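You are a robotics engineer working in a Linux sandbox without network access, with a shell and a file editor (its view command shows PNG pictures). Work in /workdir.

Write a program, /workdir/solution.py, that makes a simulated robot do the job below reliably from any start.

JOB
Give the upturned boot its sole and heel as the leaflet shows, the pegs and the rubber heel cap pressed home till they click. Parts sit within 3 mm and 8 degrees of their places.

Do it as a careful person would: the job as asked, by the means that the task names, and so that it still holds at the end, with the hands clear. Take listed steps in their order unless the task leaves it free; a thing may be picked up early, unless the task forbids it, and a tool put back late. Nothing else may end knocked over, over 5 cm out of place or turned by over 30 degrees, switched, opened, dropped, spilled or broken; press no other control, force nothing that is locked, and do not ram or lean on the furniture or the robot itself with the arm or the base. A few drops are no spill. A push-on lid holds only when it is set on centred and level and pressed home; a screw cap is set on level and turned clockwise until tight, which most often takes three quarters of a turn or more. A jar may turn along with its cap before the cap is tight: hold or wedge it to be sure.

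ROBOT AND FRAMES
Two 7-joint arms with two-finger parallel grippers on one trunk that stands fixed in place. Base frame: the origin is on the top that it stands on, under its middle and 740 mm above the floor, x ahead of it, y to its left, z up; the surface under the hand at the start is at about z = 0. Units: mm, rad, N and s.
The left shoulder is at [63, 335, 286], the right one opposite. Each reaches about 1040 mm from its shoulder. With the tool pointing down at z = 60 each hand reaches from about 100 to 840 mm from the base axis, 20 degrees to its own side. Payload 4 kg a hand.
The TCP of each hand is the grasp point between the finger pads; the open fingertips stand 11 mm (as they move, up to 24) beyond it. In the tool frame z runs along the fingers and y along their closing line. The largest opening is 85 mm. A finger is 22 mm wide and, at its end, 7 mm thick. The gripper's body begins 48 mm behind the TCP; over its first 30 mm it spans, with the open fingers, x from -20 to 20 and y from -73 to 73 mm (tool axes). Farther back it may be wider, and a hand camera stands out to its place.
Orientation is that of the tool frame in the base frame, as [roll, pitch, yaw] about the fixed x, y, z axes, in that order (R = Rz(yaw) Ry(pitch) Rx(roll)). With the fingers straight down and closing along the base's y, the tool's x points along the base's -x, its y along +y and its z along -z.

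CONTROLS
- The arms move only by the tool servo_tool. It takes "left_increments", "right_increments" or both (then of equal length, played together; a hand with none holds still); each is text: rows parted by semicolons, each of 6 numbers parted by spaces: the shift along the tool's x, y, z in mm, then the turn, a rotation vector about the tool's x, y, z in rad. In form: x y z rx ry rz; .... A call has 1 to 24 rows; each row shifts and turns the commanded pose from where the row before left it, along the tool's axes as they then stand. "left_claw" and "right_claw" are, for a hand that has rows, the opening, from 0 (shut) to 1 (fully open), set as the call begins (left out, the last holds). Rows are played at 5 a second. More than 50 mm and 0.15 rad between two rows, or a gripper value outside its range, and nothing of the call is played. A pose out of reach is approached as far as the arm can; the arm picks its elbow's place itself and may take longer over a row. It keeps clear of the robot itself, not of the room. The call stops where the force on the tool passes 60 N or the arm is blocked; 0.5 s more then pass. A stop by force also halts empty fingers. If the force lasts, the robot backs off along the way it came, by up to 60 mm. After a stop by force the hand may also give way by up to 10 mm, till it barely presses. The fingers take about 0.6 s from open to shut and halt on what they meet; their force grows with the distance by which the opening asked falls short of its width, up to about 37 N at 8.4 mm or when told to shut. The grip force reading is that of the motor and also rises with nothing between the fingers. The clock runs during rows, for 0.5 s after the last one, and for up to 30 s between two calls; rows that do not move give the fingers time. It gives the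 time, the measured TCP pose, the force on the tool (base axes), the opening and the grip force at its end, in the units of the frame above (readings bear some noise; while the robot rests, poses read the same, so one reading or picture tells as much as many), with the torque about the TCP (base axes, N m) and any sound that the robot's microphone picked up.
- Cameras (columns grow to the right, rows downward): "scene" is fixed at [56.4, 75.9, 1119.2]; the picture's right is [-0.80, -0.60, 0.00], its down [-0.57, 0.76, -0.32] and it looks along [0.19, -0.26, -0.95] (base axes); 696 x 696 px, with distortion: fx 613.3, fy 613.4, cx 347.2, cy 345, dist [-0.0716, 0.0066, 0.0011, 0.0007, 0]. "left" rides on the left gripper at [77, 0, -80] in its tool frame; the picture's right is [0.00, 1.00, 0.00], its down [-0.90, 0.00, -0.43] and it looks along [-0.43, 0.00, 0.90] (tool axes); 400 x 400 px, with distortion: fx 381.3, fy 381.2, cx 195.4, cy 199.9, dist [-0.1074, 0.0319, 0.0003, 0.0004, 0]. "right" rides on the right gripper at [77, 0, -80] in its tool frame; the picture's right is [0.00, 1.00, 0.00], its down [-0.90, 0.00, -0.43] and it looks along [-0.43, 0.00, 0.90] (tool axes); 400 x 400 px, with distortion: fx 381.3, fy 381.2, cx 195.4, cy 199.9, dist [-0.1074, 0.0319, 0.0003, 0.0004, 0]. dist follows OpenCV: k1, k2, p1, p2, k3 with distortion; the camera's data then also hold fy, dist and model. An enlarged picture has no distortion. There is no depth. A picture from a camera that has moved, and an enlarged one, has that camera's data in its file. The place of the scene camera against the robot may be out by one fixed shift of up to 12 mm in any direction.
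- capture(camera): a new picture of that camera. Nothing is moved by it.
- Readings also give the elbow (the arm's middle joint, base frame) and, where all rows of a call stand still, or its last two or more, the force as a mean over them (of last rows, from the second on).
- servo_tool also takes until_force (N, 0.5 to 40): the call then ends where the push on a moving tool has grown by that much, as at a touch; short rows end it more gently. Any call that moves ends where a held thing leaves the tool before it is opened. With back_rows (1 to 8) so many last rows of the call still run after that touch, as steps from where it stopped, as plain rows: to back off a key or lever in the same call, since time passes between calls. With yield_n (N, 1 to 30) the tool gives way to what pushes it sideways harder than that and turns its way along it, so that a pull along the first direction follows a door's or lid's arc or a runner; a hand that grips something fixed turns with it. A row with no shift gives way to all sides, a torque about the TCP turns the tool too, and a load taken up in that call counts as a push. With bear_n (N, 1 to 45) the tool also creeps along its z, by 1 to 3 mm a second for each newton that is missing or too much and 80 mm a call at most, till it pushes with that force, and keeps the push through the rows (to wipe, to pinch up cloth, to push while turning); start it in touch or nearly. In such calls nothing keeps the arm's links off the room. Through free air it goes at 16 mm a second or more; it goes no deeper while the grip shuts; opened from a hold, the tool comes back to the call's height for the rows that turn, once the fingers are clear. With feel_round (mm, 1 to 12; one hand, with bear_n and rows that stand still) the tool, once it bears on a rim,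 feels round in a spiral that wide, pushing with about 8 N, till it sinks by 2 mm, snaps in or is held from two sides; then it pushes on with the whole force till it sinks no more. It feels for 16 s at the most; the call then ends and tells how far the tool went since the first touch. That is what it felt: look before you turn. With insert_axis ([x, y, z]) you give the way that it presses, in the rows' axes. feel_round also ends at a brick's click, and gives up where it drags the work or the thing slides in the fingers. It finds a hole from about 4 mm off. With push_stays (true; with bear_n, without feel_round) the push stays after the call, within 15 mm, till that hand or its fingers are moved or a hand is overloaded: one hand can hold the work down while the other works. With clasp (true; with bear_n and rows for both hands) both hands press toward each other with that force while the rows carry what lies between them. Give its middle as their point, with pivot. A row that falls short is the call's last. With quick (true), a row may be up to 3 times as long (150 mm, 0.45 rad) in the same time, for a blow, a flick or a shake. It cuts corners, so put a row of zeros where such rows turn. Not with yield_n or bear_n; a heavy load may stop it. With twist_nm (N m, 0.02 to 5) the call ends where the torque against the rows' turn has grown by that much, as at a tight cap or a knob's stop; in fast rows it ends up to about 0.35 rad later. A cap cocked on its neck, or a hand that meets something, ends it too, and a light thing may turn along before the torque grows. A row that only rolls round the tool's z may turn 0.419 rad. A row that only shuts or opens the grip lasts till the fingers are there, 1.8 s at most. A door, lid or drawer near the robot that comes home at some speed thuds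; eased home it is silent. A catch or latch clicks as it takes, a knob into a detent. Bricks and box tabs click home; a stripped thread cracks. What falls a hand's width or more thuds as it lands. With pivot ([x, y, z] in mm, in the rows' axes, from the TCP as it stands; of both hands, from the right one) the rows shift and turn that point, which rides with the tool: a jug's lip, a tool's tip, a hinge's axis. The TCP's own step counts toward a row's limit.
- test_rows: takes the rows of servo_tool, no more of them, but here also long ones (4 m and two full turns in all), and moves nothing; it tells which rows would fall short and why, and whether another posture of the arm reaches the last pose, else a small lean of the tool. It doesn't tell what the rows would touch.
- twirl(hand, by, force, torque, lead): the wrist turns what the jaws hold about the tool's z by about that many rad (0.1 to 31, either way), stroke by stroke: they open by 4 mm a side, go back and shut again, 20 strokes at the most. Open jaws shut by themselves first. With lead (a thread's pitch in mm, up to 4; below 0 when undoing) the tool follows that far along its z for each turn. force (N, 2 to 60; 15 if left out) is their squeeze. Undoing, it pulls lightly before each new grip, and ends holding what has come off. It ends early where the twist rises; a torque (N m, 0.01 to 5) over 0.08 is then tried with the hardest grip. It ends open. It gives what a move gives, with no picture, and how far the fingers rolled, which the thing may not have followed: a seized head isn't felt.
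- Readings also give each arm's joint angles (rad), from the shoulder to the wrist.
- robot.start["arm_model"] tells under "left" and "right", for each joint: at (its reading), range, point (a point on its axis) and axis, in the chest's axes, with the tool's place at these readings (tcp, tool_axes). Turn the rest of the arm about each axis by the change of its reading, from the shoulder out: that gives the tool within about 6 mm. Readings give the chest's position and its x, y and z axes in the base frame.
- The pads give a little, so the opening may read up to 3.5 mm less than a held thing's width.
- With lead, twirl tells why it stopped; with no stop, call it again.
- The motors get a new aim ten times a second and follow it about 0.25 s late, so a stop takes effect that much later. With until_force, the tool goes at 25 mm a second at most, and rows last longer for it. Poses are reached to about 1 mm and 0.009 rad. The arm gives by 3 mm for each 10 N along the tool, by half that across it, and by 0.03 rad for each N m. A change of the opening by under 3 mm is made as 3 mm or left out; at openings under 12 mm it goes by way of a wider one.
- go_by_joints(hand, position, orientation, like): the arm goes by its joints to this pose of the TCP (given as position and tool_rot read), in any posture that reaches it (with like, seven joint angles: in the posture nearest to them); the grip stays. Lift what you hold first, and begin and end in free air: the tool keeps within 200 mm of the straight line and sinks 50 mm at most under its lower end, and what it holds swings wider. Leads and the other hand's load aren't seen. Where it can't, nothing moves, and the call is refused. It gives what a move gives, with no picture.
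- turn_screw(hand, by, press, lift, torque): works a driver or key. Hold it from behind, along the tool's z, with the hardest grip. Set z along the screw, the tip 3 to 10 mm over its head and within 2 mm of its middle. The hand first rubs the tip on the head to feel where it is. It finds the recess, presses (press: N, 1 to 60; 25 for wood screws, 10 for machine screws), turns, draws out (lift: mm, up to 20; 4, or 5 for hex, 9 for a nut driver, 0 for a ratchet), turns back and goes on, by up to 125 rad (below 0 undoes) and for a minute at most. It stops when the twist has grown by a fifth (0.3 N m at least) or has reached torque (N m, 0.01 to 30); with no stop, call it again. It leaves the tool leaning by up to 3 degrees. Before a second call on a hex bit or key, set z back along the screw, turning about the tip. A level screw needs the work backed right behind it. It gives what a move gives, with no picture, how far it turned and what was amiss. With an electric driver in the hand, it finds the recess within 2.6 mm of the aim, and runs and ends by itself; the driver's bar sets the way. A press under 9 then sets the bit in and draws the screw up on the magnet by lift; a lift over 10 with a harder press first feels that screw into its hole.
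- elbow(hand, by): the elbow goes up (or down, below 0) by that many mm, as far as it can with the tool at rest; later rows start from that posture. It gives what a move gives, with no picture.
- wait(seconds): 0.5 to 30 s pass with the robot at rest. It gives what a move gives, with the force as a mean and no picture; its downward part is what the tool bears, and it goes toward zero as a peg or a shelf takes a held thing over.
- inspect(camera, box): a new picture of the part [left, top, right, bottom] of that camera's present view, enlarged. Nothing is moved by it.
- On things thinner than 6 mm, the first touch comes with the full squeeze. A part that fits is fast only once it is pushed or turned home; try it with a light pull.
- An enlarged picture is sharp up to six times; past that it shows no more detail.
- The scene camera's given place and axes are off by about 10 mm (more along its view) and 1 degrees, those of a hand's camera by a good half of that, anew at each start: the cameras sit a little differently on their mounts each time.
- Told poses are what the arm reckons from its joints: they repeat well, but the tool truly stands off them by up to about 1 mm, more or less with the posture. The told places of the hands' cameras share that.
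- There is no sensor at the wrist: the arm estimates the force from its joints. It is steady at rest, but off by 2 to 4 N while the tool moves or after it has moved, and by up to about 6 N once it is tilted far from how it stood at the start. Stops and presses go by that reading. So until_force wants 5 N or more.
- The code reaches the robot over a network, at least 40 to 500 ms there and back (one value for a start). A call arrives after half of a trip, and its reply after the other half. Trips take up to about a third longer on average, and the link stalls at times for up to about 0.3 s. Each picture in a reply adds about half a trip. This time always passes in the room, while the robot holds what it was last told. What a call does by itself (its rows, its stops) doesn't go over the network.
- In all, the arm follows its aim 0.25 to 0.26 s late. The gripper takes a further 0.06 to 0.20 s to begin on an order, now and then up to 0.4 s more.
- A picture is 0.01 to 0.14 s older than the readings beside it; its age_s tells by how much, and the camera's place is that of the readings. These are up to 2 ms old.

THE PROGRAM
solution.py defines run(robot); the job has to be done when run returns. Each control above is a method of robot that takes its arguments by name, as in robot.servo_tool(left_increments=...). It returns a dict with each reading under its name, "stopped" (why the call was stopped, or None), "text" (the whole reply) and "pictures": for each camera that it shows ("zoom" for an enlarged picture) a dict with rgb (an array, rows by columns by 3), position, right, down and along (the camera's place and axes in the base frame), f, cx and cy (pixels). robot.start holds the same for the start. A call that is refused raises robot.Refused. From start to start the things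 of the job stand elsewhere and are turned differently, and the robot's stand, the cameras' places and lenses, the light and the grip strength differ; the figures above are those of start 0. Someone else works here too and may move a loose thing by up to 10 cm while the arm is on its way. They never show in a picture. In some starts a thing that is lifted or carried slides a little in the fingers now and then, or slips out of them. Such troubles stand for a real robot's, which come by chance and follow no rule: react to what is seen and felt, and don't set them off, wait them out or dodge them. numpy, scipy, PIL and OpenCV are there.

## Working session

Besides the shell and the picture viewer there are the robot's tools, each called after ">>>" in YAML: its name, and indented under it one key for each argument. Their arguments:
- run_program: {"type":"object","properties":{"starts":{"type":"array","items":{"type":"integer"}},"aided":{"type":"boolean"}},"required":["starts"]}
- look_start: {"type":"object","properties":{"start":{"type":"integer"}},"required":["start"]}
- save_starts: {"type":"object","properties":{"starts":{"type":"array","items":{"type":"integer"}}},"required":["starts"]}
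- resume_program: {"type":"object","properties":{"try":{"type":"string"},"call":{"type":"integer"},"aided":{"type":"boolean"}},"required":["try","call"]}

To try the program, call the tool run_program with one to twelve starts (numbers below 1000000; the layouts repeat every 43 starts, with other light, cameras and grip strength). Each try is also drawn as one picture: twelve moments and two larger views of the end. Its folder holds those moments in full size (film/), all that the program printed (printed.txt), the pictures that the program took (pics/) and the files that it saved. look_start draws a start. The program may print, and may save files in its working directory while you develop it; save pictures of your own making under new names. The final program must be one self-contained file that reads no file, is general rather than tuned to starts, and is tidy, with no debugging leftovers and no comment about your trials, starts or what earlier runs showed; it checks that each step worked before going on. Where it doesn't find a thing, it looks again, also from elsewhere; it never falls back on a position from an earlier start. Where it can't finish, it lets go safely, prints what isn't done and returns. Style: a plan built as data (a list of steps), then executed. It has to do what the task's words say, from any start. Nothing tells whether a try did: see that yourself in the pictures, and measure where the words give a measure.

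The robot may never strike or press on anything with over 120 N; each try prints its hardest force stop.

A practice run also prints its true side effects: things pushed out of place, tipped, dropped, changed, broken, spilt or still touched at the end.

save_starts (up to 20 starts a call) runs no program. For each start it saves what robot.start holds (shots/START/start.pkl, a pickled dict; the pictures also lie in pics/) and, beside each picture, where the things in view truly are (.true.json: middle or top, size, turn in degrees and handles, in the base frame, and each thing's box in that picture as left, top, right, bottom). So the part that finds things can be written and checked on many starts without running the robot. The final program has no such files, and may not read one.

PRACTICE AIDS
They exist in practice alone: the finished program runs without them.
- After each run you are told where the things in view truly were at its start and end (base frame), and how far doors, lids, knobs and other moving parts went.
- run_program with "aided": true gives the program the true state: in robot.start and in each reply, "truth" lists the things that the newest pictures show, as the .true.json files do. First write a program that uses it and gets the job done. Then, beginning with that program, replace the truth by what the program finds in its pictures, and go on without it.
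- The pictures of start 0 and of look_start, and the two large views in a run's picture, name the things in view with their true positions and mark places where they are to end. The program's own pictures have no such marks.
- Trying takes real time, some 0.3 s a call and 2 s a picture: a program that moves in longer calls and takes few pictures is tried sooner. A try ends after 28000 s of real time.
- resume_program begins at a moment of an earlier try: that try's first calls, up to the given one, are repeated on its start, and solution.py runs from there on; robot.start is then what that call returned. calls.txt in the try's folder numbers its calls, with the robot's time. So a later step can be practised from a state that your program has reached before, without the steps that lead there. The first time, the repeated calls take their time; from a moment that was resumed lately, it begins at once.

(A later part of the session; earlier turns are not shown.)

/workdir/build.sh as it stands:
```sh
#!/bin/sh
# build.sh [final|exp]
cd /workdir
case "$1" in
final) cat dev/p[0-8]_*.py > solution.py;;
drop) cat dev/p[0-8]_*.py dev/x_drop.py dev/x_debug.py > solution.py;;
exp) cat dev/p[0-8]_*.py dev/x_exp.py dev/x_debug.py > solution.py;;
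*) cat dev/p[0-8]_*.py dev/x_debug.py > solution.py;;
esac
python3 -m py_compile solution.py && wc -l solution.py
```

>>> run_program:
  starts: [420,437,463,268,269,270,271,272,273,274,275,276]

```text
start 420: the program ran to its end; ended at 904 s after 366 calls; force stops 0; side effects: none; picture: runs/138_start420/film.png
truly, at the start (base frame, mm): leather midsole middle [195.0, 142.0, 9.0], turned -131.0 degrees; rubber outsole middle [-138.0, 183.0, 18.0], turned 46.0 degrees; brown heel lift middle [494.0, -118.0, 19.0], turned -51.0 degrees; cream heel lift middle [387.0, 14.0, 19.0], turned -51.0 degrees; red heel lift middle [441.0, -52.0, 19.0], turned -51.0 degrees; steel shank middle [310.0, -50.0, 19.0], turned -51.0 degrees; cork filler middle [364.0, -116.0, 19.0], turned -51.0 degrees; beech peg middle [139.0, -99.0, 21.0], turned -44.0 degrees; beech peg middle [168.0, -127.0, 21.0], turned -44.0 degrees; beech peg middle [197.0, -154.0, 21.0], turned -44.0 degrees; rubber heel cap middle [417.0, -182.0, 21.0], turned -51.0 degrees; heel board middle [399.0, -87.0, 9.0], turned -51.0 degrees; peg block middle [168.0, -127.0, 8.0], turned -44.0 degrees
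truly, at the end (base frame, mm): leather midsole middle [121.0, 46.0, 150.0], turned -46.0 degrees; rubber outsole middle [120.0, 46.0, 154.0], turned -45.0 degrees; brown heel lift middle [72.0, 94.0, 154.0], turned -45.0 degrees; cream heel lift middle [72.0, 93.0, 159.0], turned -45.0 degrees; red heel lift middle [73.0, 93.0, 163.0], turned -45.0 degrees; beech peg middle [72.0, 77.0, 152.0], turned -60.0 degrees; beech peg middle [89.0, 94.0, 152.0], turned 14.0 degrees; beech peg middle [64.0, 101.0, 152.0], turned -27.0 degrees; rubber heel cap middle [73.0, 92.0, 170.0], turned -45.0 degrees; leaflet middle [262.0, 358.0, 133.0], turned -44.0 degrees; peg block middle [168.0, -127.0, 8.0], turned -44.0 degrees; heel board middle [399.0, -87.0, 9.0], turned -51.0 degrees; sole board middle [-128.0, 198.0, 14.0], turned -28.0 degrees
peg 3: probe [1.4 0. ] @259 | refused @497x2 | rubber outsole: the left arm has no free way @557x2 | rubber outsole: it yields, and has to be taken by its middle @626 | The sole and the heel are fitted. @904

start 437: the program ran to its end; ended at 656 s after 333 calls; force stops 0; side effects: none; picture: runs/138_start437/film.png
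truly, at the start (base frame, mm): leather midsole middle [187.0, 153.0, 9.0], turned -152.0 degrees; rubber outsole middle [-169.0, 74.0, 11.0], turned -152.0 degrees; brown heel lift middle [460.0, -108.0, 19.0], turned -42.0 degrees; cream heel lift middle [333.0, 4.0, 19.0], turned -42.0 degrees; red heel lift middle [397.0, -52.0, 19.0], turned -42.0 degrees; steel shank middle [268.0, -71.0, 19.0], turned -42.0 degrees; cork filler middle [332.0, -127.0, 19.0], turned -42.0 degrees; beech peg middle [140.0, -167.0, 21.0], turned -33.0 degrees; rubber heel cap middle [395.0, -184.0, 21.0], turned -42.0 degrees; heel board middle [362.0, -94.0, 9.0], turned -42.0 degrees; leaflet middle [354.0, 273.0, 133.0], turned -45.0 degrees
truly, at the end (base frame, mm): leather midsole middle [121.0, 46.0, 150.0], turned -45.0 degrees; rubber outsole middle [121.0, 46.0, 154.0], turned -45.0 degrees; brown heel lift middle [72.0, 94.0, 154.0], turned -45.0 degrees; cream heel lift middle [72.0, 93.0, 159.0], turned -45.0 degrees; red heel lift middle [73.0, 93.0, 163.0], turned -45.0 degrees; beech peg middle [71.0, 77.0, 152.0], turned -150.0 degrees; beech peg middle [88.0, 94.0, 152.0], turned 15.0 degrees; beech peg middle [64.0, 101.0, 152.0], turned -31.0 degrees; rubber heel cap middle [73.0, 92.0, 170.0], turned -45.0 degrees; leaflet middle [354.0, 273.0, 133.0], turned -45.0 degrees; peg block middle [105.0, -145.0, 8.0], turned -33.0 degrees; heel board middle [362.0, -94.0, 9.0], turned -42.0 degrees; sole board middle [-122.0, 215.0, 14.0], turned -34.0 degrees
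rubber outsole: it yields, and has to be taken by its middle @434 | refused @462x2 | rubber outsole: the left hand did not get where it was sent @465 | The sole and the heel are fitted. @655

start 463: the program ran to its end; ended at 968 s after 375 calls; force stops 0; side effects: none; picture: runs/138_start463/film.png
truly, at the start (base frame, mm): leather midsole middle [195.0, 142.0, 9.0], turned -131.0 degrees; rubber outsole middle [-137.0, 183.0, 18.0], turned 46.0 degrees; brown heel lift middle [494.0, -118.0, 19.0], turned -51.0 degrees; cream heel lift middle [387.0, 14.0, 19.0], turned -51.0 degrees; red heel lift middle [441.0, -53.0, 19.0], turned -51.0 degrees; steel shank middle [310.0, -50.0, 19.0], turned -51.0 degrees; cork filler middle [364.0, -116.0, 19.0], turned -51.0 degrees; rubber heel cap middle [416.0, -182.0, 21.0], turned -51.0 degrees; heel board middle [399.0, -87.0, 9.0], turned -51.0 degrees; leaflet middle [263.0, 358.0, 133.0], turned -44.0 degrees; peg block middle [168.0, -127.0, 8.0], turned -44.0 degrees
truly, at the end (base frame, mm): leather midsole middle [121.0, 46.0, 150.0], turned -45.0 degrees; rubber outsole middle [121.0, 46.0, 154.0], turned -45.0 degrees; brown heel lift middle [72.0, 94.0, 154.0], turned -45.0 degrees; cream heel lift middle [72.0, 93.0, 159.0], turned -45.0 degrees; red heel lift middle [73.0, 93.0, 163.0], turned -45.0 degrees; beech peg middle [72.0, 77.0, 152.0], turned -45.0 degrees; beech peg middle [89.0, 94.0, 152.0], turned 0.0 degrees; beech peg middle [64.0, 101.0, 152.0], turned -30.0 degrees; rubber heel cap middle [73.0, 92.0, 170.0], turned -45.0 degrees; leaflet middle [263.0, 358.0, 133.0], turned -44.0 degrees; peg block middle [169.0, -126.0, 8.0], turned -44.0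 degrees; heel board middle [399.0, -87.0, 9.0], turned -51.0 degrees; sole board middle [-128.0, 197.0, 14.0], turned -28.0 degrees
steel shank: settle True @370 | refused @551x2 | rubber outsole: the right hand did not get where it was sent @556 | rubber outsole: it yields, and has to be taken by its middle @679 | The sole and the heel are fitted. @968

start 268: the program ran to its end; ended at 615 s after 322 calls; force stops 0; side effects: none; picture: runs/138_start268/film.png
truly, at the start (base frame, mm): leather midsole middle [298.0, 253.0, 5.0], turned -6.0 degrees; rubber outsole middle [216.0, 486.0, 15.0], turned -94.0 degrees; brown heel lift middle [429.0, -189.0, 19.0], turned -84.0 degrees; cream heel lift middle [411.0, -21.0, 19.0], turned -84.0 degrees; red heel lift middle [420.0, -106.0, 19.0], turned -84.0 degrees; steel shank middle [312.0, -33.0, 19.0], turned -84.0 degrees; cork filler middle [321.0, -117.0, 19.0], turned -84.0 degrees; rubber heel cap middle [330.0, -201.0, 21.0], turned -84.0 degrees; heel board middle [366.0, -112.0, 9.0], turned -84.0 degrees; leaflet middle [589.0, 158.0, 133.0], turned -90.0 degrees; peg block middle [126.0, -17.0, 8.0], turned -112.0 degrees
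truly, at the end (base frame, mm): leather midsole middle [267.0, 97.0, 150.0], turned -90.0 degrees; rubber outsole middle [268.0, 96.0, 154.0], turned -91.0 degrees; brown heel lift middle [267.0, 165.0, 154.0], turned -90.0 degrees; cream heel lift middle [267.0, 165.0, 159.0], turned -90.0 degrees; red heel lift middle [267.0, 164.0, 163.0], turned -90.0 degrees; beech peg middle [255.0, 154.0, 152.0], turned -120.0 degrees; beech peg middle [279.0, 154.0, 152.0], turned -150.0 degrees; beech peg middle [267.0, 176.0, 152.0], turned -90.0 degrees; rubber heel cap middle [267.0, 163.0, 170.0], turned -90.0 degrees; peg block middle [127.0, -17.0, 8.0], turned -110.0 degrees; heel board middle [366.0, -112.0, 9.0], turned -84.0 degrees; leaflet middle [589.0, 158.0, 133.0], turned -90.0 degrees; sole board middle [250.0, 405.0, 14.0], turned -95.0 degrees
refused @367 | The sole and the heel are fitted. @615

start 269: the program ran to its end; ended at 835 s after 351 calls; force stops 0; side effects: none; picture: runs/138_start269/film.png
truly, at the start (base frame, mm): leather midsole middle [295.0, 413.0, 15.0], turned -80.0 degrees; rubber outsole middle [315.0, 176.0, 18.0], turned 94.0 degrees; brown heel lift middle [402.0, -287.0, 19.0], turned -88.0 degrees; cream heel lift middle [395.0, -118.0, 19.0], turned -88.0 degrees; red heel lift middle [399.0, -203.0, 19.0], turned -88.0 degrees; steel shank middle [296.0, -123.0, 19.0], turned -88.0 degrees; cork filler middle [299.0, -208.0, 19.0], turned -88.0 degrees; rubber heel cap middle [303.0, -293.0, 21.0], turned -88.0 degrees; leaflet middle [567.0, 85.0, 133.0], turned -90.0 degrees; heel board middle [344.0, -206.0, 9.0], turned -88.0 degrees
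truly, at the end (base frame, mm): leather midsole middle [268.0, 47.0, 150.0], turned -90.0 degrees; rubber outsole middle [268.0, 47.0, 154.0], turned -90.0 degrees; brown heel lift middle [267.0, 115.0, 154.0], turned -90.0 degrees; cream heel lift middle [267.0, 115.0, 159.0], turned -90.0 degrees; red heel lift middle [267.0, 114.0, 163.0], turned -90.0 degrees; beech peg middle [255.0, 104.0, 152.0], turned -135.0 degrees; beech peg middle [279.0, 104.0, 152.0], turned -150.0 degrees; beech peg middle [267.0, 126.0, 152.0], turned -105.0 degrees; rubber heel cap middle [267.0, 113.0, 170.0], turned -90.0 degrees; leaflet middle [567.0, 85.0, 133.0], turned -90.0 degrees; heel board middle [344.0, -206.0, 9.0], turned -88.0 degrees; peg block middle [86.0, -163.0, 8.0], turned -117.0 degrees; sole board middle [247.0, 342.0, 14.0], turned -80.0 degrees
cork filler: the right hand stop in row 6: LEFT; the commanded p @395 | leather midsole: the left hand stop in row 6: LEFT; the commande @479 | rubber outsole: it yields, and has to be taken by its middle @554 | red heel lift: probe [-1.4  0. ] @760 | The sole and the heel are fitted. @834

start 270: the program ran to its end; ended at 595 s after 317 calls; force stops 0; side effects: none; picture: runs/138_start270/film.png
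truly, at the start (base frame, mm): leather midsole middle [259.0, 388.0, 15.0], turned -167.0 degrees; rubber outsole middle [236.0, 231.0, 24.0], turned 121.0 degrees; brown heel lift middle [459.0, -329.0, 19.0], turned -88.0 degrees; cream heel lift middle [454.0, -159.0, 19.0], turned -88.0 degrees; red heel lift middle [457.0, -245.0, 19.0], turned -88.0 degrees; steel shank middle [355.0, -163.0, 19.0], turned -88.0 degrees; cork filler middle [357.0, -248.0, 19.0], turned -88.0 degrees; rubber heel cap middle [359.0, -333.0, 21.0], turned -88.0 degrees; leaflet middle [633.0, 100.0, 133.0], turned -89.0 degrees; heel board middle [402.0, -247.0, 9.0], turned -88.0 degrees
truly, at the end (base frame, mm): leather midsole middle [318.0, 46.0, 150.0], turned -90.0 degrees; rubber outsole middle [318.0, 46.0, 154.0], turned -90.0 degrees; brown heel lift middle [316.0, 115.0, 154.0], turned -90.0 degrees; cream heel lift middle [316.0, 114.0, 159.0], turned -90.0 degrees; red heel lift middle [317.0, 114.0, 163.0], turned -90.0 degrees; beech peg middle [329.0, 104.0, 152.0], turned -150.0 degrees; rubber heel cap middle [317.0, 113.0, 170.0], turned -90.0 degrees; peg block middle [150.0, -80.0, 8.0], turned -122.0 degrees; leaflet middle [633.0, 100.0, 133.0], turned -89.0 degrees; heel board middle [402.0, -247.0, 9.0], turned -88.0 degrees; sole board middle [288.0, 310.0, 14.0], turned -81.0 degrees
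The sole and the heel are fitted. @595

start 271: the program ran to its end; ended at 646 s after 343 calls; force stops 0; side effects: none; picture: runs/138_start271/film.png
truly, at the start (base frame, mm): leather midsole middle [143.0, 114.0, 7.0], turned 12.0 degrees; rubber outsole middle [370.0, 113.0, 14.0], turned 51.0 degrees; brown heel lift middle [411.0, -382.0, 19.0], turned -86.0 degrees; cream heel lift middle [399.0, -212.0, 19.0], turned -86.0 degrees; red heel lift middle [405.0, -298.0, 19.0], turned -86.0 degrees; steel shank middle [300.0, -220.0, 19.0], turned -86.0 degrees; cork filler middle [306.0, -305.0, 19.0], turned -86.0 degrees; beech peg middle [76.0, -158.0, 21.0], turned -74.0 degrees; beech peg middle [86.0, -197.0, 21.0], turned -74.0 degrees; beech peg middle [97.0, -235.0, 21.0], turned -74.0 degrees; rubber heel cap middle [311.0, -390.0, 21.0], turned -86.0 degrees; leaflet middle [591.0, 88.0, 133.0], turned -90.0 degrees; heel board middle [351.0, -302.0, 9.0], turned -86.0 degrees
truly, at the end (base frame, mm): leather midsole middle [268.0, -3.0, 150.0], turned -90.0 degrees; rubber outsole middle [268.0, -3.0, 154.0], turned -90.0 degrees; brown heel lift middle [267.0, 64.0, 154.0], turned -90.0 degrees; cream heel lift middle [267.0, 64.0, 159.0], turned -90.0 degrees; red heel lift middle [267.0, 64.0, 163.0], turned -90.0 degrees; beech peg middle [255.0, 54.0, 152.0], turned -75.0 degrees; beech peg middle [279.0, 54.0, 152.0], turned -120.0 degrees; beech peg middle [267.0, 76.0, 152.0], turned 120.0 degrees; rubber heel cap middle [267.0, 63.0, 170.0], turned -90.0 degrees; peg block middle [88.0, -197.0, 8.0], turned -73.0 degrees; heel board middle [351.0, -302.0, 9.0], turned -86.0 degrees; leaflet middle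 [591.0, 88.0, 133.0], turned -90.0 degrees; sole board middle [327.0, 267.0, 14.0], turned -90.0 degrees
refused @266 | cork filler: settle True @375 | rubber outsole: it yields, and has to be taken by its middle @440 | The sole and the heel are fitted. @645

start 272: the program ran to its end; ended at 772 s after 398 calls; force stops 0; side effects: none; picture: runs/138_start272/film.png
truly, at the start (base frame, mm): leather midsole middle [369.0, 301.0, 11.0], turned 97.0 degrees; rubber outsole middle [99.0, 146.0, 7.0], turned -38.0 degrees; brown heel lift middle [402.0, -380.0, 19.0], turned -92.0 degrees; cream heel lift middle [409.0, -211.0, 19.0], turned -92.0 degrees; red heel lift middle [406.0, -296.0, 19.0], turned -92.0 degrees; steel shank middle [310.0, -208.0, 19.0], turned -92.0 degrees; cork filler middle [306.0, -293.0, 19.0], turned -92.0 degrees; beech peg middle [205.0, -214.0, 21.0], turned -105.0 degrees; beech peg middle [194.0, -253.0, 21.0], turned -105.0 degrees; beech peg middle [184.0, -291.0, 21.0], turned -105.0 degrees; rubber heel cap middle [302.0, -377.0, 21.0], turned -92.0 degrees; leaflet middle [571.0, 81.0, 133.0], turned -94.0 degrees; heel board middle [351.0, -295.0, 9.0], turned -92.0 degrees
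truly, at the end (base frame, mm): leather midsole middle [268.0, -3.0, 150.0], turned -90.0 degrees; rubber outsole middle [268.0, -3.0, 154.0], turned -90.0 degrees; brown heel lift middle [267.0, 64.0, 154.0], turned -90.0 degrees; cream heel lift middle [267.0, 64.0, 159.0], turned -89.0 degrees; red heel lift middle [267.0, 64.0, 163.0], turned -90.0 degrees; rubber heel cap middle [267.0, 63.0, 170.0], turned -90.0 degrees; peg block middle [196.0, -252.0, 8.0], turned -105.0 degrees; leaflet middle [571.0, 81.0, 133.0], turned -94.0 degrees; heel board middle [352.0, -294.0, 9.0], turned -93.0 degrees; sole board middle [266.0, 241.0, 14.0], turned -92.0 degrees
steel shank: the right arm stop: LEFT; the commanded pose is now @308 | steel shank: it has slipped out @349 | rubber outsole: it yields, and has to be taken by its middle @502 | rubber heel cap: the right arm stop: LEFT; the commanded pose is @678 | refused @714 | The sole and the heel are fitted. @772

start 273: the program ran to its end; ended at 662 s after 341 calls; force stops 0; side effects: none; picture: runs/138_start273/film.png
truly, at the start (base frame, mm): leather midsole middle [181.0, 183.0, 5.0], turned 86.0 degrees; rubber outsole middle [192.0, 433.0, 12.0], turned -9.0 degrees; brown heel lift middle [450.0, -238.0, 19.0], turned -92.0 degrees; cream heel lift middle [456.0, -69.0, 19.0], turned -92.0 degrees; red heel lift middle [453.0, -154.0, 19.0], turned -92.0 degrees; steel shank middle [357.0, -66.0, 19.0], turned -92.0 degrees; cork filler middle [354.0, -151.0, 19.0], turned -92.0 degrees; beech peg middle [251.0, -26.0, 21.0], turned -111.0 degrees; beech peg middle [237.0, -64.0, 21.0], turned -111.0 degrees; beech peg middle [223.0, -101.0, 21.0], turned -111.0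 degrees; rubber heel cap middle [350.0, -236.0, 21.0], turned -92.0 degrees; leaflet middle [624.0, 224.0, 133.0], turned -84.0 degrees; heel board middle [399.0, -153.0, 9.0], turned -92.0 degrees; peg block middle [237.0, -64.0, 8.0], turned -111.0 degrees
truly, at the end (base frame, mm): leather midsole middle [317.0, 147.0, 150.0], turned -90.0 degrees; rubber outsole middle [318.0, 147.0, 154.0], turned -90.0 degrees; brown heel lift middle [316.0, 215.0, 154.0], turned -90.0 degrees; cream heel lift middle [317.0, 214.0, 159.0], turned -90.0 degrees; red heel lift middle [317.0, 214.0, 163.0], turned -90.0 degrees; beech peg middle [305.0, 204.0, 152.0], turned -59.0 degrees; beech peg middle [329.0, 204.0, 152.0], turned -120.0 degrees; beech peg middle [317.0, 226.0, 152.0], turned -90.0 degrees; rubber heel cap middle [317.0, 213.0, 170.0], turned -90.0 degrees; peg block middle [237.0, -64.0, 8.0], turned -111.0 degrees; sole board middle [293.0, 427.0, 14.0], turned -77.0 degrees; leaflet middle [624.0, 224.0, 133.0], turned -84.0 degrees; heel board middle [399.0, -153.0, 9.0], turned -92.0 degrees
cork filler: the right arm stop: LEFT; the commanded pose is now @307 | rubber outsole: it yields, and has to be taken by its middle @421 | rubber outsole: the fingers met something on their way down @444 | The sole and the heel are fitted. @661

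start 274: the program ran to its end; ended at 626 s after 347 calls; force stops 0; side effects: none; picture: runs/138_start274/film.png
truly, at the start (base frame, mm): leather midsole middle [380.0, 228.0, 11.0], turned -166.0 degrees; rubber outsole middle [147.0, 129.0, 6.0], turned -95.0 degrees; brown heel lift middle [407.0, -281.0, 19.0], turned -97.0 degrees; cream heel lift middle [428.0, -113.0, 19.0], turned -97.0 degrees; red heel lift middle [417.0, -198.0, 19.0], turned -97.0 degrees; steel shank middle [329.0, -102.0, 19.0], turned -97.0 degrees; cork filler middle [319.0, -186.0, 19.0], turned -97.0 degrees; beech peg middle [99.0, -39.0, 21.0], turned -79.0 degrees; beech peg middle [107.0, -78.0, 21.0], turned -79.0 degrees; beech peg middle [114.0, -117.0, 21.0], turned -79.0 degrees; rubber heel cap middle [308.0, -270.0, 21.0], turned -97.0 degrees; leaflet middle [591.0, 67.0, 133.0], turned -90.0 degrees; heel board middle [363.0, -192.0, 9.0], turned -97.0 degrees
truly, at the end (base frame, mm): leather midsole middle [268.0, 47.0, 150.0], turned -90.0 degrees; rubber outsole middle [268.0, 47.0, 154.0], turned -90.0 degrees; brown heel lift middle [267.0, 115.0, 154.0], turned -89.0 degrees; cream heel lift middle [267.0, 114.0, 159.0], turned -89.0 degrees; red heel lift middle [267.0, 114.0, 163.0], turned -90.0 degrees; beech peg middle [279.0, 104.0, 152.0], turned -120.0 degrees; rubber heel cap middle [267.0, 113.0, 170.0], turned -90.0 degrees; peg block middle [108.0, -78.0, 8.0], turned -81.0 degrees; heel board middle [363.0, -192.0, 9.0], turned -97.0 degrees; leaflet middle [591.0, 67.0, 133.0], turned -90.0 degrees; sole board middle [341.0, 352.0, 14.0], turned -87.0 degrees
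peg 3: probe [-1.4  0. ] @278 | rubber outsole: it yields, and has to be taken by its middle @419 | The sole and the heel are fitted. @625

start 275: the program ran to its end; ended at 965 s after 429 calls; force stops 0; side effects: none; picture: runs/138_start275/film.png
truly, at the start (base frame, mm): leather midsole middle [174.0, 90.0, 5.0], turned -56.0 degrees; rubber outsole middle [292.0, 308.0, 12.0], turned 52.0 degrees; brown heel lift middle [465.0, -338.0, 19.0], turned -93.0 degrees; cream heel lift middle [473.0, -169.0, 19.0], turned -93.0 degrees; red heel lift middle [469.0, -254.0, 19.0], turned -93.0 degrees; steel shank middle [373.0, -165.0, 19.0], turned -93.0 degrees; cork filler middle [369.0, -250.0, 19.0], turned -93.0 degrees; beech peg middle [242.0, -157.0, 21.0], turned -87.0 degrees; beech peg middle [244.0, -197.0, 21.0], turned -87.0 degrees; rubber heel cap middle [365.0, -335.0, 21.0], turned -93.0 degrees; leaflet middle [641.0, 67.0, 133.0], turned -90.0 degrees; heel board middle [414.0, -252.0, 9.0], turned -93.0 degrees; peg block middle [242.0, -157.0, 8.0], turned -87.0 degrees
truly, at the end (base frame, mm): leather midsole middle [317.0, 47.0, 150.0], turned -90.0 degrees; rubber outsole middle [318.0, 46.0, 154.0], turned -90.0 degrees; brown heel lift middle [317.0, 115.0, 154.0], turned -90.0 degrees; cream heel lift middle [317.0, 114.0, 159.0], turned -90.0 degrees; red heel lift middle [317.0, 114.0, 163.0], turned -90.0 degrees; beech peg middle [329.0, 104.0, 152.0], turned -90.0 degrees; beech peg middle [317.0, 126.0, 152.0], turned -30.0 degrees; rubber heel cap middle [317.0, 113.0, 170.0], turned -90.0 degrees; peg block middle [242.0, -156.0, 8.0], turned -87.0 degrees; leaflet middle [641.0, 67.0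, 133.0], turned -90.0 degrees; heel board middle [414.0, -252.0, 9.0], turned -93.0 degrees; sole board middle [411.0, 305.0, 14.0], turned -85.0 degrees
cork filler: the right arm stop: LEFT; the commanded pose is now @378x3 | cork filler: it does not lie where it was seen @562 | cork filler: set_down @609 | The sole and the heel are fitted. @964

start 276: the program ran to its end; ended at 1243 s after 569 calls; force stops 0; side effects: none; picture: runs/138_start276/film.png
truly, at the start (base frame, mm): leather midsole middle [481.0, 111.0, 8.0], turned 97.0 degrees; rubber outsole middle [286.0, 159.0, 9.0], turned 1.0 degrees; brown heel lift middle [474.0, -370.0, 19.0], turned -90.0 degrees; cream heel lift middle [472.0, -200.0, 19.0], turned -90.0 degrees; red heel lift middle [473.0, -286.0, 19.0], turned -90.0 degrees; steel shank middle [373.0, -202.0, 19.0], turned -90.0 degrees; cork filler middle [374.0, -287.0, 19.0], turned -90.0 degrees; rubber heel cap middle [374.0, -372.0, 21.0], turned -90.0 degrees; leaflet middle [641.0, -8.0, 133.0], turned -91.0 degrees
truly, at the end (base frame, mm): leather midsole middle [317.0, -3.0, 150.0], turned -90.0 degrees; rubber outsole middle [317.0, -3.0, 154.0], turned -90.0 degrees; brown heel lift middle [316.0, 64.0, 154.0], turned -90.0 degrees; cream heel lift middle [317.0, 64.0, 159.0], turned -90.0 degrees; red heel lift middle [316.0, 63.0, 163.0], turned -90.0 degrees; beech peg middle [329.0, 54.0, 152.0], turned -89.0 degrees; rubber heel cap middle [317.0, 63.0, 170.0], turned -90.0 degrees; peg block middle [265.0, -189.0, 8.0], turned -103.0 degrees; leaflet middle [641.0, -8.0, 133.0], turned -91.0 degrees; sole board middle [394.0, 284.0, 14.0], turned -81.0 degrees; heel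 board middle [419.0, -287.0, 9.0], turned -90.0 degrees
peg 1: the right arm stop: LEFT; the commanded pose is now the m @185 | peg 1: press @186 | peg 3: the left arm stop: LEFT; the commanded pose is now the me @374 | peg 3: press @376x2 | peg 3: the pegs did not find the holes @457x2 | peg 3: set_down @487 | peg 3: it has slipped out @566 | refused @604 | rubber outsole: it yields, and has to be taken by its middle @829 | rubber outsole: the right hand stop in row 5: LEFT; the commande @895 | red heel lift: the right arm stop: LEFT; the commanded pose is n @1048x2 | The sole and the heel are fitted. @1242
```

```bash
cd /workdir; ./build.sh final; cp solution.py dev/final_candidate.py; python3 -m py_compile solution.py && echo compiled; python3 /tmp/unused.py 2>&1 | tail -5; grep -n -i -E "\bopen\(['\"]|pickle|truth|trial|debug|\bstart [0-9]|earlier run|TODO|import " solution.py; sed -n 1,30p solution.py; grep -n "print(" solution.py
```

```text
2067 solution.py
compiled
unused local edges eye
6:from collections import Counter, namedtuple
7:from itertools import chain, cycle, islice, product
9:import cv2
10:import numpy as np
11:from scipy.interpolate import CubicSpline
12:from scipy.linalg import block_diag
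13:from scipy.ndimage import gaussian_filter1d
14:from scipy.optimize import least_squares
15:from scipy.spatial.transform import Rotation
811:        for trial in range(160):
812:            own, others = trees[trial % 2], trees[1 - trial % 2]
813:            way = own[chance.integers(len(own)) * (trial > 5)]
814:            if trial < 6:
815:                tool = raised(way[-1].tool, max(CRUISE + 80 * (trial // 2 - 1) - way[-1].tool[2, 3], 30))
825:                        return (own[-1] + other[::-1])[::1 - 2 * (trial % 2)][1:]
"""Gives the upturned boot its pegs, shank, filler, soles, heel lifts and heel cap.

The hands' cameras find each part by its colour and outline and measure its pose by its edges. Each part is measured
where it lies, again in the fingers, and once more on the boot. Lengths are in mm, poses are 4 x 4 matrices.
"""
from collections import Counter, namedtuple
from itertools import chain, cycle, islice, product

import cv2
import numpy as np
from scipy.interpolate import CubicSpline
from scipy.linalg import block_diag
from scipy.ndimage import gaussian_filter1d
from scipy.optimize import least_squares
from scipy.spatial.transform import Rotation


# ---------------------------------------------------------------------------------------------------------- geometry

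UP = np.array([0.0, 0.0, 1.0])
DEGREE = np.pi / 180


def first(choice):
    return choice[0]


def length(vectors):
    return np.linalg.norm(vectors, axis=-1)

2024:            print(f"{name}: {trouble}")
2026:            print(f"{name}: what was seen made no sense ({error})")
2066:        print(f"Stopped: {trouble}.")
2067:    print(f"Not done: {', '.join(step.name for step in undone)}." if undone else "The sole and the heel are fitted.")
```

>>> run_program:
  starts: [277,278,279,280,281,282,283,284,285,286,287,288]

```text
start 277: the program ran to its end; ended at 1451 s after 729 calls; force stops 0; side effects: none; picture: runs/139_start277/film.png
truly, at the start (base frame, mm): leather midsole middle [390.0, 465.0, 13.0], turned -128.0 degrees; rubber outsole middle [243.0, 236.0, 15.0], turned 101.0 degrees; brown heel lift middle [450.0, -264.0, 19.0], turned -96.0 degrees; cream heel lift middle [468.0, -95.0, 19.0], turned -96.0 degrees; red heel lift middle [459.0, -180.0, 19.0], turned -96.0 degrees; steel shank middle [369.0, -85.0, 19.0], turned -96.0 degrees; cork filler middle [360.0, -170.0, 19.0], turned -96.0 degrees; rubber heel cap middle [350.0, -254.0, 21.0], turned -96.0 degrees; leaflet middle [633.0, 202.0, 133.0], turned -90.0 degrees; heel board middle [404.0, -175.0, 9.0], turned -96.0 degrees; sole board middle [316.0, 359.0, 14.0], turned -71.0 degrees
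truly, at the end (base frame, mm): leather midsole middle [322.0, 96.0, 152.0], turned -87.0 degrees; rubber outsole middle [322.0, 96.0, 156.0], turned -87.0 degrees; brown heel lift middle [317.0, 164.0, 160.0], turned -89.0 degrees; cream heel lift middle [467.0, -95.0, 19.0], turned -96.0 degrees; red heel lift middle [458.0, -179.0, 19.0], turned -96.0 degrees; beech peg middle [329.0, 154.0, 152.0], turned -90.0 degrees; beech peg middle [317.0, 176.0, 152.0], turned -43.0 degrees; rubber heel cap middle [350.0, -254.0, 21.0], turned -96.0 degrees; sole board middle [316.0, 359.0, 14.0], turned -71.0 degrees; leaflet middle [633.0, 202.0, 133.0], turned -90.0 degrees; peg block middle [155.0, -47.0, 8.0], turned -63.0 degrees; heel board middle [404.0, -174.0, 9.0], turned -96.0 degrees
steel shank: the fingers did not close on it
cork filler: the right hand was stopped on its way: stopped in row 1 (right hand): the held thing left the tool; the commanded pose is now the measured one
rubber outsole: it yields, and has to be taken by its middle
brown heel lift: it has slipped out
brown heel lift: it was not seen in the hand
Not done: brown heel lift, cream heel lift, red heel lift, rubber heel cap, alignment of the soles.

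start 278: the program ran to its end; ended at 748 s after 395 calls; force stops 0; side effects: none; picture: runs/139_start278/film.png
truly, at the start (base frame, mm): leather midsole middle [368.0, 288.0, 23.0], turned -86.0 degrees; rubber outsole middle [204.0, 40.0, 10.0], turned 18.0 degrees; brown heel lift middle [445.0, -355.0, 19.0], turned -102.0 degrees; cream heel lift middle [479.0, -189.0, 19.0], turned -102.0 degrees; red heel lift middle [462.0, -272.0, 19.0], turned -102.0 degrees; steel shank middle [382.0, -170.0, 19.0], turned -102.0 degrees; cork filler middle [365.0, -253.0, 19.0], turned -102.0 degrees; beech peg middle [240.0, -86.0, 21.0], turned -96.0 degrees; beech peg middle [236.0, -126.0, 21.0], turned -96.0 degrees; beech peg middle [232.0, -166.0, 21.0], turned -96.0 degrees; rubber heel cap middle [347.0, -336.0, 21.0], turned -102.0 degrees; leaflet middle [646.0, 70.0, 133.0], turned -89.0 degrees; heel board middle [409.0, -262.0, 9.0], turned -102.0 degrees
truly, at the end (base frame, mm): leather midsole middle [318.0, 47.0, 150.0], turned -90.0 degrees; rubber outsole middle [318.0, 47.0, 154.0], turned -90.0 degrees; brown heel lift middle [317.0, 115.0, 154.0], turned -89.0 degrees; cream heel lift middle [317.0, 115.0, 159.0], turned -89.0 degrees; red heel lift middle [317.0, 114.0, 163.0], turned -89.0 degrees; beech peg middle [305.0, 104.0, 152.0], turned -135.0 degrees; beech peg middle [329.0, 104.0, 152.0], turned -76.0 degrees; beech peg middle [317.0, 126.0, 152.0], turned -60.0 degrees; rubber heel cap middle [317.0, 113.0, 170.0], turned -90.0 degrees; peg block middle [236.0, -126.0, 8.0], turned -96.0 degrees; leaflet middle [646.0, 70.0, 133.0], turned -89.0 degrees; sole board middle [296.0, 312.0, 14.0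], turned -93.0 degrees; heel board middle [409.0, -262.0, 9.0], turned -102.0 degrees
steel shank: the right arm was stopped on its way: stopped (right hand): the held thing left the tool; the commanded pose is now the measured one
steel shank: no hand could take it where it lay
rubber outsole: it yields, and has to be taken by its middle
The sole and the heel are fitted.

start 279: the program ran to its end; ended at 709 s after 349 calls; force stops 0; side effects: none; picture: runs/139_start279/film.png
truly, at the start (base frame, mm): leather midsole middle [301.0, 523.0, 18.0], turned 101.0 degrees; rubber outsole middle [230.0, 310.0, 6.0], turned 169.0 degrees; brown heel lift middle [460.0, -173.0, 19.0], turned -94.0 degrees; cream heel lift middle [471.0, -4.0, 19.0], turned -94.0 degrees; red heel lift middle [465.0, -89.0, 19.0], turned -94.0 degrees; steel shank middle [372.0, 1.0, 19.0], turned -94.0 degrees; cork filler middle [366.0, -83.0, 19.0], turned -94.0 degrees; beech peg middle [123.0, 4.0, 21.0], turned -54.0 degrees; beech peg middle [146.0, -28.0, 21.0], turned -54.0 degrees; beech peg middle [170.0, -60.0, 21.0], turned -54.0 degrees; rubber heel cap middle [360.0, -168.0, 21.0], turned -94.0 degrees; heel board middle [411.0, -86.0, 9.0], turned -94.0 degrees
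truly, at the end (base frame, mm): leather midsole middle [317.0, 146.0, 150.0], turned -90.0 degrees; rubber outsole middle [317.0, 146.0, 154.0], turned -90.0 degrees; brown heel lift middle [317.0, 215.0, 154.0], turned -90.0 degrees; cream heel lift middle [317.0, 214.0, 159.0], turned -90.0 degrees; red heel lift middle [317.0, 214.0, 163.0], turned -90.0 degrees; beech peg middle [329.0, 204.0, 152.0], turned -75.0 degrees; rubber heel cap middle [317.0, 213.0, 170.0], turned -90.0 degrees; peg block middle [146.0, -28.0, 8.0], turned -54.0 degrees; heel board middle [411.0, -86.0, 9.0], turned -94.0 degrees; leaflet middle [632.0, 176.0, 133.0], turned -91.0 degrees; sole board middle [337.0, 434.0, 14.0], turned -102.0 degrees
rubber outsole: it yields, and has to be taken by its middle
The sole and the heel are fitted.

start 280: the program ran to its end; ended at 773 s after 433 calls; force stops 0; side effects: none; picture: runs/139_start280/film.png
truly, at the start (base frame, mm): leather midsole middle [439.0, 434.0, 17.0], turned 63.0 degrees; rubber outsole middle [257.0, 321.0, 16.0], turned -126.0 degrees; brown heel lift middle [406.0, -258.0, 19.0], turned -93.0 degrees; cream heel lift middle [414.0, -89.0, 19.0], turned -93.0 degrees; red heel lift middle [410.0, -174.0, 19.0], turned -93.0 degrees; steel shank middle [315.0, -86.0, 19.0], turned -93.0 degrees; cork filler middle [311.0, -170.0, 19.0], turned -93.0 degrees; rubber heel cap middle [306.0, -255.0, 21.0], turned -93.0 degrees; heel board middle [356.0, -172.0, 9.0], turned -93.0 degrees; leaflet middle [594.0, 26.0, 133.0], turned -89.0 degrees
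truly, at the end (base frame, mm): leather midsole middle [268.0, 46.0, 150.0], turned -90.0 degrees; rubber outsole middle [268.0, 47.0, 154.0], turned -90.0 degrees; brown heel lift middle [267.0, 115.0, 154.0], turned -90.0 degrees; cream heel lift middle [267.0, 115.0, 159.0], turned -90.0 degrees; red heel lift middle [267.0, 114.0, 163.0], turned -90.0 degrees; beech peg middle [279.0, 104.0, 152.0], turned -135.0 degrees; beech peg middle [267.0, 126.0, 152.0], turned -90.0 degrees; rubber heel cap middle [267.0, 113.0, 170.0], turned -90.0 degrees; peg block middle [153.0, -113.0, 8.0], turned -81.0 degrees; heel board middle [356.0, -173.0, 9.0], turned -93.0 degrees; leaflet middle [594.0, 26.0, 133.0], turned -89.0 degrees; sole board middle [353.0, 343.0, 14.0], turned -86.0 degrees
leather midsole: the fingers did not close on it
rubber outsole: it yields, and has to be taken by its middle
rubber outsole: the fingers met something on their way down
rubber outsole: it yields, and has to be taken by its middle
The sole and the heel are fitted.

start 281: the program ran to its end; ended at 717 s after 372 calls; force stops 0; side effects: none; picture: runs/139_start281/film.png
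truly, at the start (base frame, mm): leather midsole middle [224.0, 345.0, 9.0], turned 77.0 degrees; rubber outsole middle [207.0, 32.0, 10.0], turned 18.0 degrees; brown heel lift middle [479.0, -278.0, 19.0], turned -88.0 degrees; cream heel lift middle [472.0, -108.0, 19.0], turned -88.0 degrees; red heel lift middle [475.0, -193.0, 19.0], turned -88.0 degrees; steel shank middle [372.0, -113.0, 19.0], turned -88.0 degrees; cork filler middle [376.0, -198.0, 19.0], turned -88.0 degrees; beech peg middle [220.0, -193.0, 21.0], turned -68.0 degrees; beech peg middle [235.0, -230.0, 21.0], turned -68.0 degrees; rubber heel cap middle [379.0, -283.0, 21.0], turned -88.0 degrees; leaflet middle [648.0, 111.0, 133.0], turned -91.0 degrees
truly, at the end (base frame, mm): leather midsole middle [318.0, 47.0, 150.0], turned -90.0 degrees; rubber outsole middle [318.0, 47.0, 154.0], turned -90.0 degrees; brown heel lift middle [316.0, 115.0, 154.0], turned -90.0 degrees; cream heel lift middle [317.0, 115.0, 159.0], turned -90.0 degrees; red heel lift middle [316.0, 114.0, 163.0], turned -90.0 degrees; beech peg middle [329.0, 104.0, 152.0], turned -75.0 degrees; rubber heel cap middle [317.0, 113.0, 170.0], turned -90.0 degrees; peg block middle [219.0, -193.0, 8.0], turned -68.0 degrees; heel board middle [421.0, -197.0, 9.0], turned -88.0 degrees; leaflet middle [648.0, 111.0, 133.0], turned -91.0 degrees; sole board middle [355.0, 328.0, 14.0], turned -105.0 degrees
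steel shank: the right arm was stopped on its way: stopped (right hand): the held thing left the tool; the commanded pose is now the measured one
steel shank: the right hand did not get where it was sent
rubber outsole: it yields, and has to be taken by its middle
The sole and the heel are fitted.

start 282: the program ran to its end; ended at 676 s after 310 calls; force stops 0; side effects: none; picture: runs/139_start282/film.png
truly, at the start (base frame, mm): leather midsole middle [311.0, 127.0, 7.0], turned 120.0 degrees; rubber outsole middle [100.0, 106.0, 12.0], turned -174.0 degrees; brown heel lift middle [374.0, -240.0, 19.0], turned -79.0 degrees; cream heel lift middle [343.0, -73.0, 19.0], turned -79.0 degrees; red heel lift middle [359.0, -157.0, 19.0], turned -79.0 degrees; steel shank middle [245.0, -93.0, 19.0], turned -79.0 degrees; cork filler middle [261.0, -177.0, 19.0], turned -79.0 degrees; beech peg middle [134.0, -122.0, 21.0], turned -96.0 degrees; beech peg middle [130.0, -162.0, 21.0], turned -96.0 degrees; beech peg middle [125.0, -201.0, 21.0], turned -96.0 degrees; rubber heel cap middle [276.0, -260.0, 21.0], turned -79.0 degrees; leaflet middle [548.0, 19.0, 133.0], turned -89.0 degrees; heel board middle [305.0, -168.0, 9.0], turned -79.0 degrees
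truly, at the end (base frame, mm): leather midsole middle [218.0, 47.0, 150.0], turned -90.0 degrees; rubber outsole middle [218.0, 47.0, 154.0], turned -90.0 degrees; brown heel lift middle [216.0, 115.0, 154.0], turned -90.0 degrees; cream heel lift middle [217.0, 114.0, 159.0], turned -90.0 degrees; red heel lift middle [217.0, 114.0, 163.0], turned -90.0 degrees; beech peg middle [205.0, 104.0, 152.0], turned -119.0 degrees; beech peg middle [229.0, 104.0, 152.0], turned -91.0 degrees; beech peg middle [217.0, 126.0, 152.0], turned -135.0 degrees; rubber heel cap middle [217.0, 113.0, 170.0], turned -90.0 degrees; peg block middle [130.0, -161.0, 8.0], turned -96.0 degrees; heel board middle [305.0, -168.0, 9.0], turned -79.0 degrees; leaflet middle [548.0, 19.0, 133.0], turned -89.0 degrees; sole board middle [288.0, 342.0, 14.0], turned -97.0 degrees
The sole and the heel are fitted.

start 283: the program ran to its end; ended at 679 s after 342 calls; force stops 0; side effects: none; picture: runs/139_start283/film.png
truly, at the start (base frame, mm): leather midsole middle [492.0, 392.0, 12.0], turned 146.0 degrees; rubber outsole middle [226.0, 302.0, 6.0], turned -94.0 degrees; brown heel lift middle [477.0, -296.0, 19.0], turned -93.0 degrees; cream heel lift middle [485.0, -127.0, 19.0], turned -93.0 degrees; red heel lift middle [481.0, -212.0, 19.0], turned -93.0 degrees; steel shank middle [386.0, -123.0, 19.0], turned -93.0 degrees; cork filler middle [382.0, -208.0, 19.0], turned -93.0 degrees; beech peg middle [191.0, -32.0, 21.0], turned -70.0 degrees; beech peg middle [205.0, -69.0, 21.0], turned -70.0 degrees; beech peg middle [219.0, -107.0, 21.0], turned -70.0 degrees; rubber heel cap middle [377.0, -293.0, 21.0], turned -93.0 degrees; leaflet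 middle [641.0, 67.0, 133.0], turned -90.0 degrees; heel board middle [427.0, -210.0, 9.0], turned -93.0 degrees; peg block middle [205.0, -69.0, 8.0], turned -70.0 degrees
truly, at the end (base frame, mm): leather midsole middle [317.0, 47.0, 150.0], turned -91.0 degrees; rubber outsole middle [317.0, 47.0, 154.0], turned -91.0 degrees; brown heel lift middle [316.0, 115.0, 154.0], turned -91.0 degrees; cream heel lift middle [317.0, 115.0, 159.0], turned -91.0 degrees; red heel lift middle [317.0, 114.0, 163.0], turned -91.0 degrees; beech peg middle [329.0, 104.0, 152.0], turned -105.0 degrees; rubber heel cap middle [317.0, 113.0, 170.0], turned -90.0 degrees; peg block middle [204.0, -69.0, 8.0], turned -70.0 degrees; heel board middle [427.0, -210.0, 9.0], turned -93.0 degrees; leaflet middle [641.0, 67.0, 133.0], turned -90.0 degrees; sole board middle [412.0, 305.0, 14.0], turned -95.0 degrees
rubber outsole: it yields, and has to be taken by its middle
rubber outsole: it yields, and has to be taken by its middle
The sole and the heel are fitted.

start 284: the program ran to its end; ended at 691 s after 343 calls; force stops 0; side effects: none; picture: runs/139_start284/film.png
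truly, at the start (base frame, mm): leather midsole middle [270.0, 381.0, 18.0], turned -140.0 degrees; rubber outsole middle [128.0, 27.0, 6.0], turned 72.0 degrees; brown heel lift middle [432.0, -345.0, 19.0], turned -91.0 degrees; cream heel lift middle [435.0, -176.0, 19.0], turned -91.0 degrees; red heel lift middle [434.0, -261.0, 19.0], turned -91.0 degrees; steel shank middle [336.0, -175.0, 19.0], turned -91.0 degrees; cork filler middle [334.0, -260.0, 19.0], turned -91.0 degrees; beech peg middle [204.0, -232.0, 21.0], turned -87.0 degrees; rubber heel cap middle [332.0, -345.0, 21.0], turned -91.0 degrees; leaflet middle [593.0, 53.0, 133.0], turned -91.0 degrees; heel board middle [379.0, -261.0, 9.0], turned -91.0 degrees
truly, at the end (base frame, mm): leather midsole middle [268.0, 47.0, 150.0], turned -90.0 degrees; rubber outsole middle [268.0, 47.0, 154.0], turned -90.0 degrees; brown heel lift middle [267.0, 114.0, 154.0], turned -90.0 degrees; cream heel lift middle [266.0, 115.0, 159.0], turned -90.0 degrees; red heel lift middle [267.0, 114.0, 163.0], turned -90.0 degrees; beech peg middle [279.0, 104.0, 152.0], turned -44.0 degrees; rubber heel cap middle [267.0, 113.0, 170.0], turned -90.0 degrees; peg block middle [202.0, -191.0, 8.0], turned -87.0 degrees; leaflet middle [593.0, 53.0, 133.0], turned -91.0 degrees; heel board middle [379.0, -261.0, 9.0], turned -91.0 degrees; sole board middle [339.0, 359.0, 14.0], turned -83.0 degrees
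rubber outsole: it yields, and has to be taken by its middle
The sole and the heel are fitted.

start 285: the program ran to its end; ended at 672 s after 342 calls; force stops 0; side effects: none; picture: runs/139_start285/film.png
truly, at the start (base frame, mm): leather midsole middle [339.0, 218.0, 21.0], turned 82.0 degrees; rubber outsole middle [160.0, 10.0, 10.0], turned -61.0 degrees; brown heel lift middle [389.0, -352.0, 19.0], turned -92.0 degrees; cream heel lift middle [395.0, -183.0, 19.0], turned -92.0 degrees; red heel lift middle [392.0, -268.0, 19.0], turned -92.0 degrees; steel shank middle [296.0, -180.0, 19.0], turned -92.0 degrees; cork filler middle [293.0, -265.0, 19.0], turned -92.0 degrees; rubber heel cap middle [289.0, -349.0, 21.0], turned -92.0 degrees; leaflet middle [587.0, 71.0, 133.0], turned -89.0 degrees; heel board middle [337.0, -267.0, 9.0], turned -92.0 degrees
truly, at the end (base frame, mm): leather midsole middle [268.0, -3.0, 150.0], turned -90.0 degrees; rubber outsole middle [268.0, -3.0, 154.0], turned -90.0 degrees; brown heel lift middle [267.0, 65.0, 154.0], turned -90.0 degrees; cream heel lift middle [266.0, 64.0, 159.0], turned -90.0 degrees; red heel lift middle [267.0, 64.0, 163.0], turned -90.0 degrees; beech peg middle [255.0, 54.0, 152.0], turned -90.0 degrees; beech peg middle [279.0, 54.0, 152.0], turned -105.0 degrees; beech peg middle [267.0, 76.0, 152.0], turned 112.0 degrees; rubber heel cap middle [267.0, 63.0, 170.0], turned -90.0 degrees; peg block middle [102.0, -191.0, 8.0], turned -87.0 degrees; heel board middle [337.0, -267.0, 9.0], turned -92.0 degrees; leaflet middle [587.0, 71.0, 133.0], turned -89.0 degrees; sole board middle [283.0, 296.0, 14.0], turned -112.0 degrees
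rubber outsole: it yields, and has to be taken by its middle
The sole and the heel are fitted.

start 286: the program ran to its end; ended at 890 s after 384 calls; force stops 0; side effects: none; picture: runs/139_start286/film.png
truly, at the start (base frame, mm): leather midsole middle [462.0, 302.0, 14.0], turned -116.0 degrees; rubber outsole middle [282.0, 387.0, 15.0], turned -132.0 degrees; brown heel lift middle [459.0, -352.0, 19.0], turned -86.0 degrees; cream heel lift middle [446.0, -183.0, 19.0], turned -86.0 degrees; red heel lift middle [453.0, -268.0, 19.0], turned -86.0 degrees; steel shank middle [347.0, -192.0, 19.0], turned -86.0 degrees; cork filler middle [353.0, -276.0, 19.0], turned -86.0 degrees; beech peg middle [238.0, -123.0, 21.0], turned -127.0 degrees; beech peg middle [214.0, -154.0, 21.0], turned -127.0 degrees; beech peg middle [189.0, -186.0, 21.0], turned -127.0 degrees; rubber heel cap middle [359.0, -361.0, 21.0], turned -86.0 degrees; heel board middle [398.0, -273.0, 9.0], turned -86.0 degrees; leaflet middle [642.0, 120.0, 133.0], turned -91.0 degrees; peg block middle [214.0, -154.0, 8.0], turned -127.0 degrees
truly, at the end (base frame, mm): leather midsole middle [318.0, 47.0, 150.0], turned -90.0 degrees; rubber outsole middle [318.0, 47.0, 154.0], turned -90.0 degrees; brown heel lift middle [317.0, 115.0, 154.0], turned -91.0 degrees; cream heel lift middle [316.0, 115.0, 159.0], turned -90.0 degrees; red heel lift middle [317.0, 114.0, 163.0], turned -90.0 degrees; beech peg middle [305.0, 104.0, 152.0], turned -75.0 degrees; beech peg middle [329.0, 104.0, 152.0], turned -105.0 degrees; beech peg middle [317.0, 126.0, 152.0], turned -120.0 degrees; rubber heel cap middle [317.0, 113.0, 170.0], turned -90.0 degrees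; peg block middle [214.0, -154.0, 8.0], turned -127.0 degrees; leaflet middle [642.0, 120.0, 133.0], turned -91.0 degrees; heel board middle [398.0, -273.0, 9.0], turned -86.0 degrees; sole board middle [360.0, 310.0, 14.0], turned -118.0 degrees
steel shank: the right arm was stopped on its way: stopped (right hand): the held thing left the tool; the commanded pose is now the measured one
rubber outsole: it yields, and has to be taken by its middle
rubber heel cap: the right arm was stopped on its way: stopped (right hand): the held thing left the tool; the commanded pose is now the measured one
The sole and the heel are fitted.

start 287: the program ran to its end; ended at 707 s after 356 calls; force stops 0; side effects: none; picture: runs/139_start287/film.png
truly, at the start (base frame, mm): leather midsole middle [431.0, 35.0, 11.0], turned -136.0 degrees; rubber outsole middle [225.0, 233.0, 11.0], turned 135.0 degrees; brown heel lift middle [455.0, -331.0, 19.0], turned -91.0 degrees; cream heel lift middle [459.0, -162.0, 19.0], turned -91.0 degrees; red heel lift middle [457.0, -247.0, 19.0], turned -91.0 degrees; steel shank middle [359.0, -160.0, 19.0], turned -91.0 degrees; cork filler middle [357.0, -245.0, 19.0], turned -91.0 degrees; beech peg middle [145.0, -105.0, 21.0], turned -124.0 degrees; beech peg middle [123.0, -138.0, 21.0], turned -124.0 degrees; beech peg middle [100.0, -171.0, 21.0], turned -124.0 degrees; rubber heel cap middle [355.0, -330.0, 21.0], turned -91.0 degrees; leaflet middle [641.0, 78.0, 133.0], turned -88.0 degrees; heel board middle [402.0, -246.0, 9.0], turned -91.0 degrees; spindle middle [396.0, -806.0, 24.0], turned -90.0 degrees
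truly, at the end (base frame, mm): leather midsole middle [318.0, 47.0, 150.0], turned -90.0 degrees; rubber outsole middle [318.0, 47.0, 154.0], turned -90.0 degrees; brown heel lift middle [317.0, 115.0, 154.0], turned -90.0 degrees; cream heel lift middle [316.0, 114.0, 159.0], turned -90.0 degrees; red heel lift middle [316.0, 114.0, 163.0], turned -89.0 degrees; beech peg middle [329.0, 104.0, 152.0], turned -165.0 degrees; rubber heel cap middle [317.0, 113.0, 170.0], turned -90.0 degrees; peg block middle [123.0, -138.0, 8.0], turned -124.0 degrees; leaflet middle [641.0, 78.0, 133.0], turned -88.0 degrees; heel board middle [402.0, -246.0, 9.0], turned -91.0 degrees; sole board middle [357.0, 314.0, 14.0], turned -91.0 degrees
leather midsole: the right arm was stopped on its way: stopped (right hand): the held thing left the tool; the commanded pose is now the measured one
rubber outsole: it yields, and has to be taken by its middle
brown heel lift: the right arm was stopped on its way: stopped (right hand): the held thing left the tool; the commanded pose is now the measured one
The sole and the heel are fitted.

start 288: the program ran to its end; ended at 611 s after 326 calls; force stops 0; side effects: none; picture: runs/139_start288/film.png
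truly, at the start (base frame, mm): leather midsole middle [226.0, 191.0, 5.0], turned 93.0 degrees; rubber outsole middle [423.0, 249.0, 11.0], turned -173.0 degrees; brown heel lift middle [446.0, -218.0, 19.0], turned -96.0 degrees; cream heel lift middle [464.0, -49.0, 19.0], turned -96.0 degrees; red heel lift middle [455.0, -134.0, 19.0], turned -96.0 degrees; steel shank middle [365.0, -39.0, 19.0], turned -96.0 degrees; cork filler middle [356.0, -124.0, 19.0], turned -96.0 degrees; beech peg middle [219.0, -81.0, 21.0], turned -76.0 degrees; beech peg middle [229.0, -120.0, 21.0], turned -76.0 degrees; beech peg middle [238.0, -159.0, 21.0], turned -76.0 degrees; rubber heel cap middle [346.0, -208.0, 21.0], turned -96.0 degrees; leaflet middle [641.0, 265.0, 133.0], turned -92.0 degrees; heel board middle [401.0, -129.0, 9.0], turned -96.0 degrees
truly, at the end (base frame, mm): leather midsole middle [317.0, 147.0, 150.0], turned -90.0 degrees; rubber outsole middle [317.0, 147.0, 154.0], turned -90.0 degrees; brown heel lift middle [317.0, 215.0, 154.0], turned -90.0 degrees; cream heel lift middle [317.0, 215.0, 159.0], turned -90.0 degrees; red heel lift middle [317.0, 215.0, 163.0], turned -90.0 degrees; beech peg middle [305.0, 204.0, 152.0], turned -75.0 degrees; beech peg middle [329.0, 204.0, 152.0], turned -75.0 degrees; beech peg middle [317.0, 226.0, 152.0], turned -45.0 degrees; rubber heel cap middle [317.0, 213.0, 170.0], turned -90.0 degrees; peg block middle [228.0, -120.0, 8.0], turned -76.0 degrees; heel board middle [401.0, -129.0, 9.0], turned -96.0 degrees; leaflet middle [641.0, 265.0, 133.0], turned -92.0 degrees; sole board middle [377.0, 417.0, 14.0], turned -90.0 degrees
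The sole and the heel are fitted.
```

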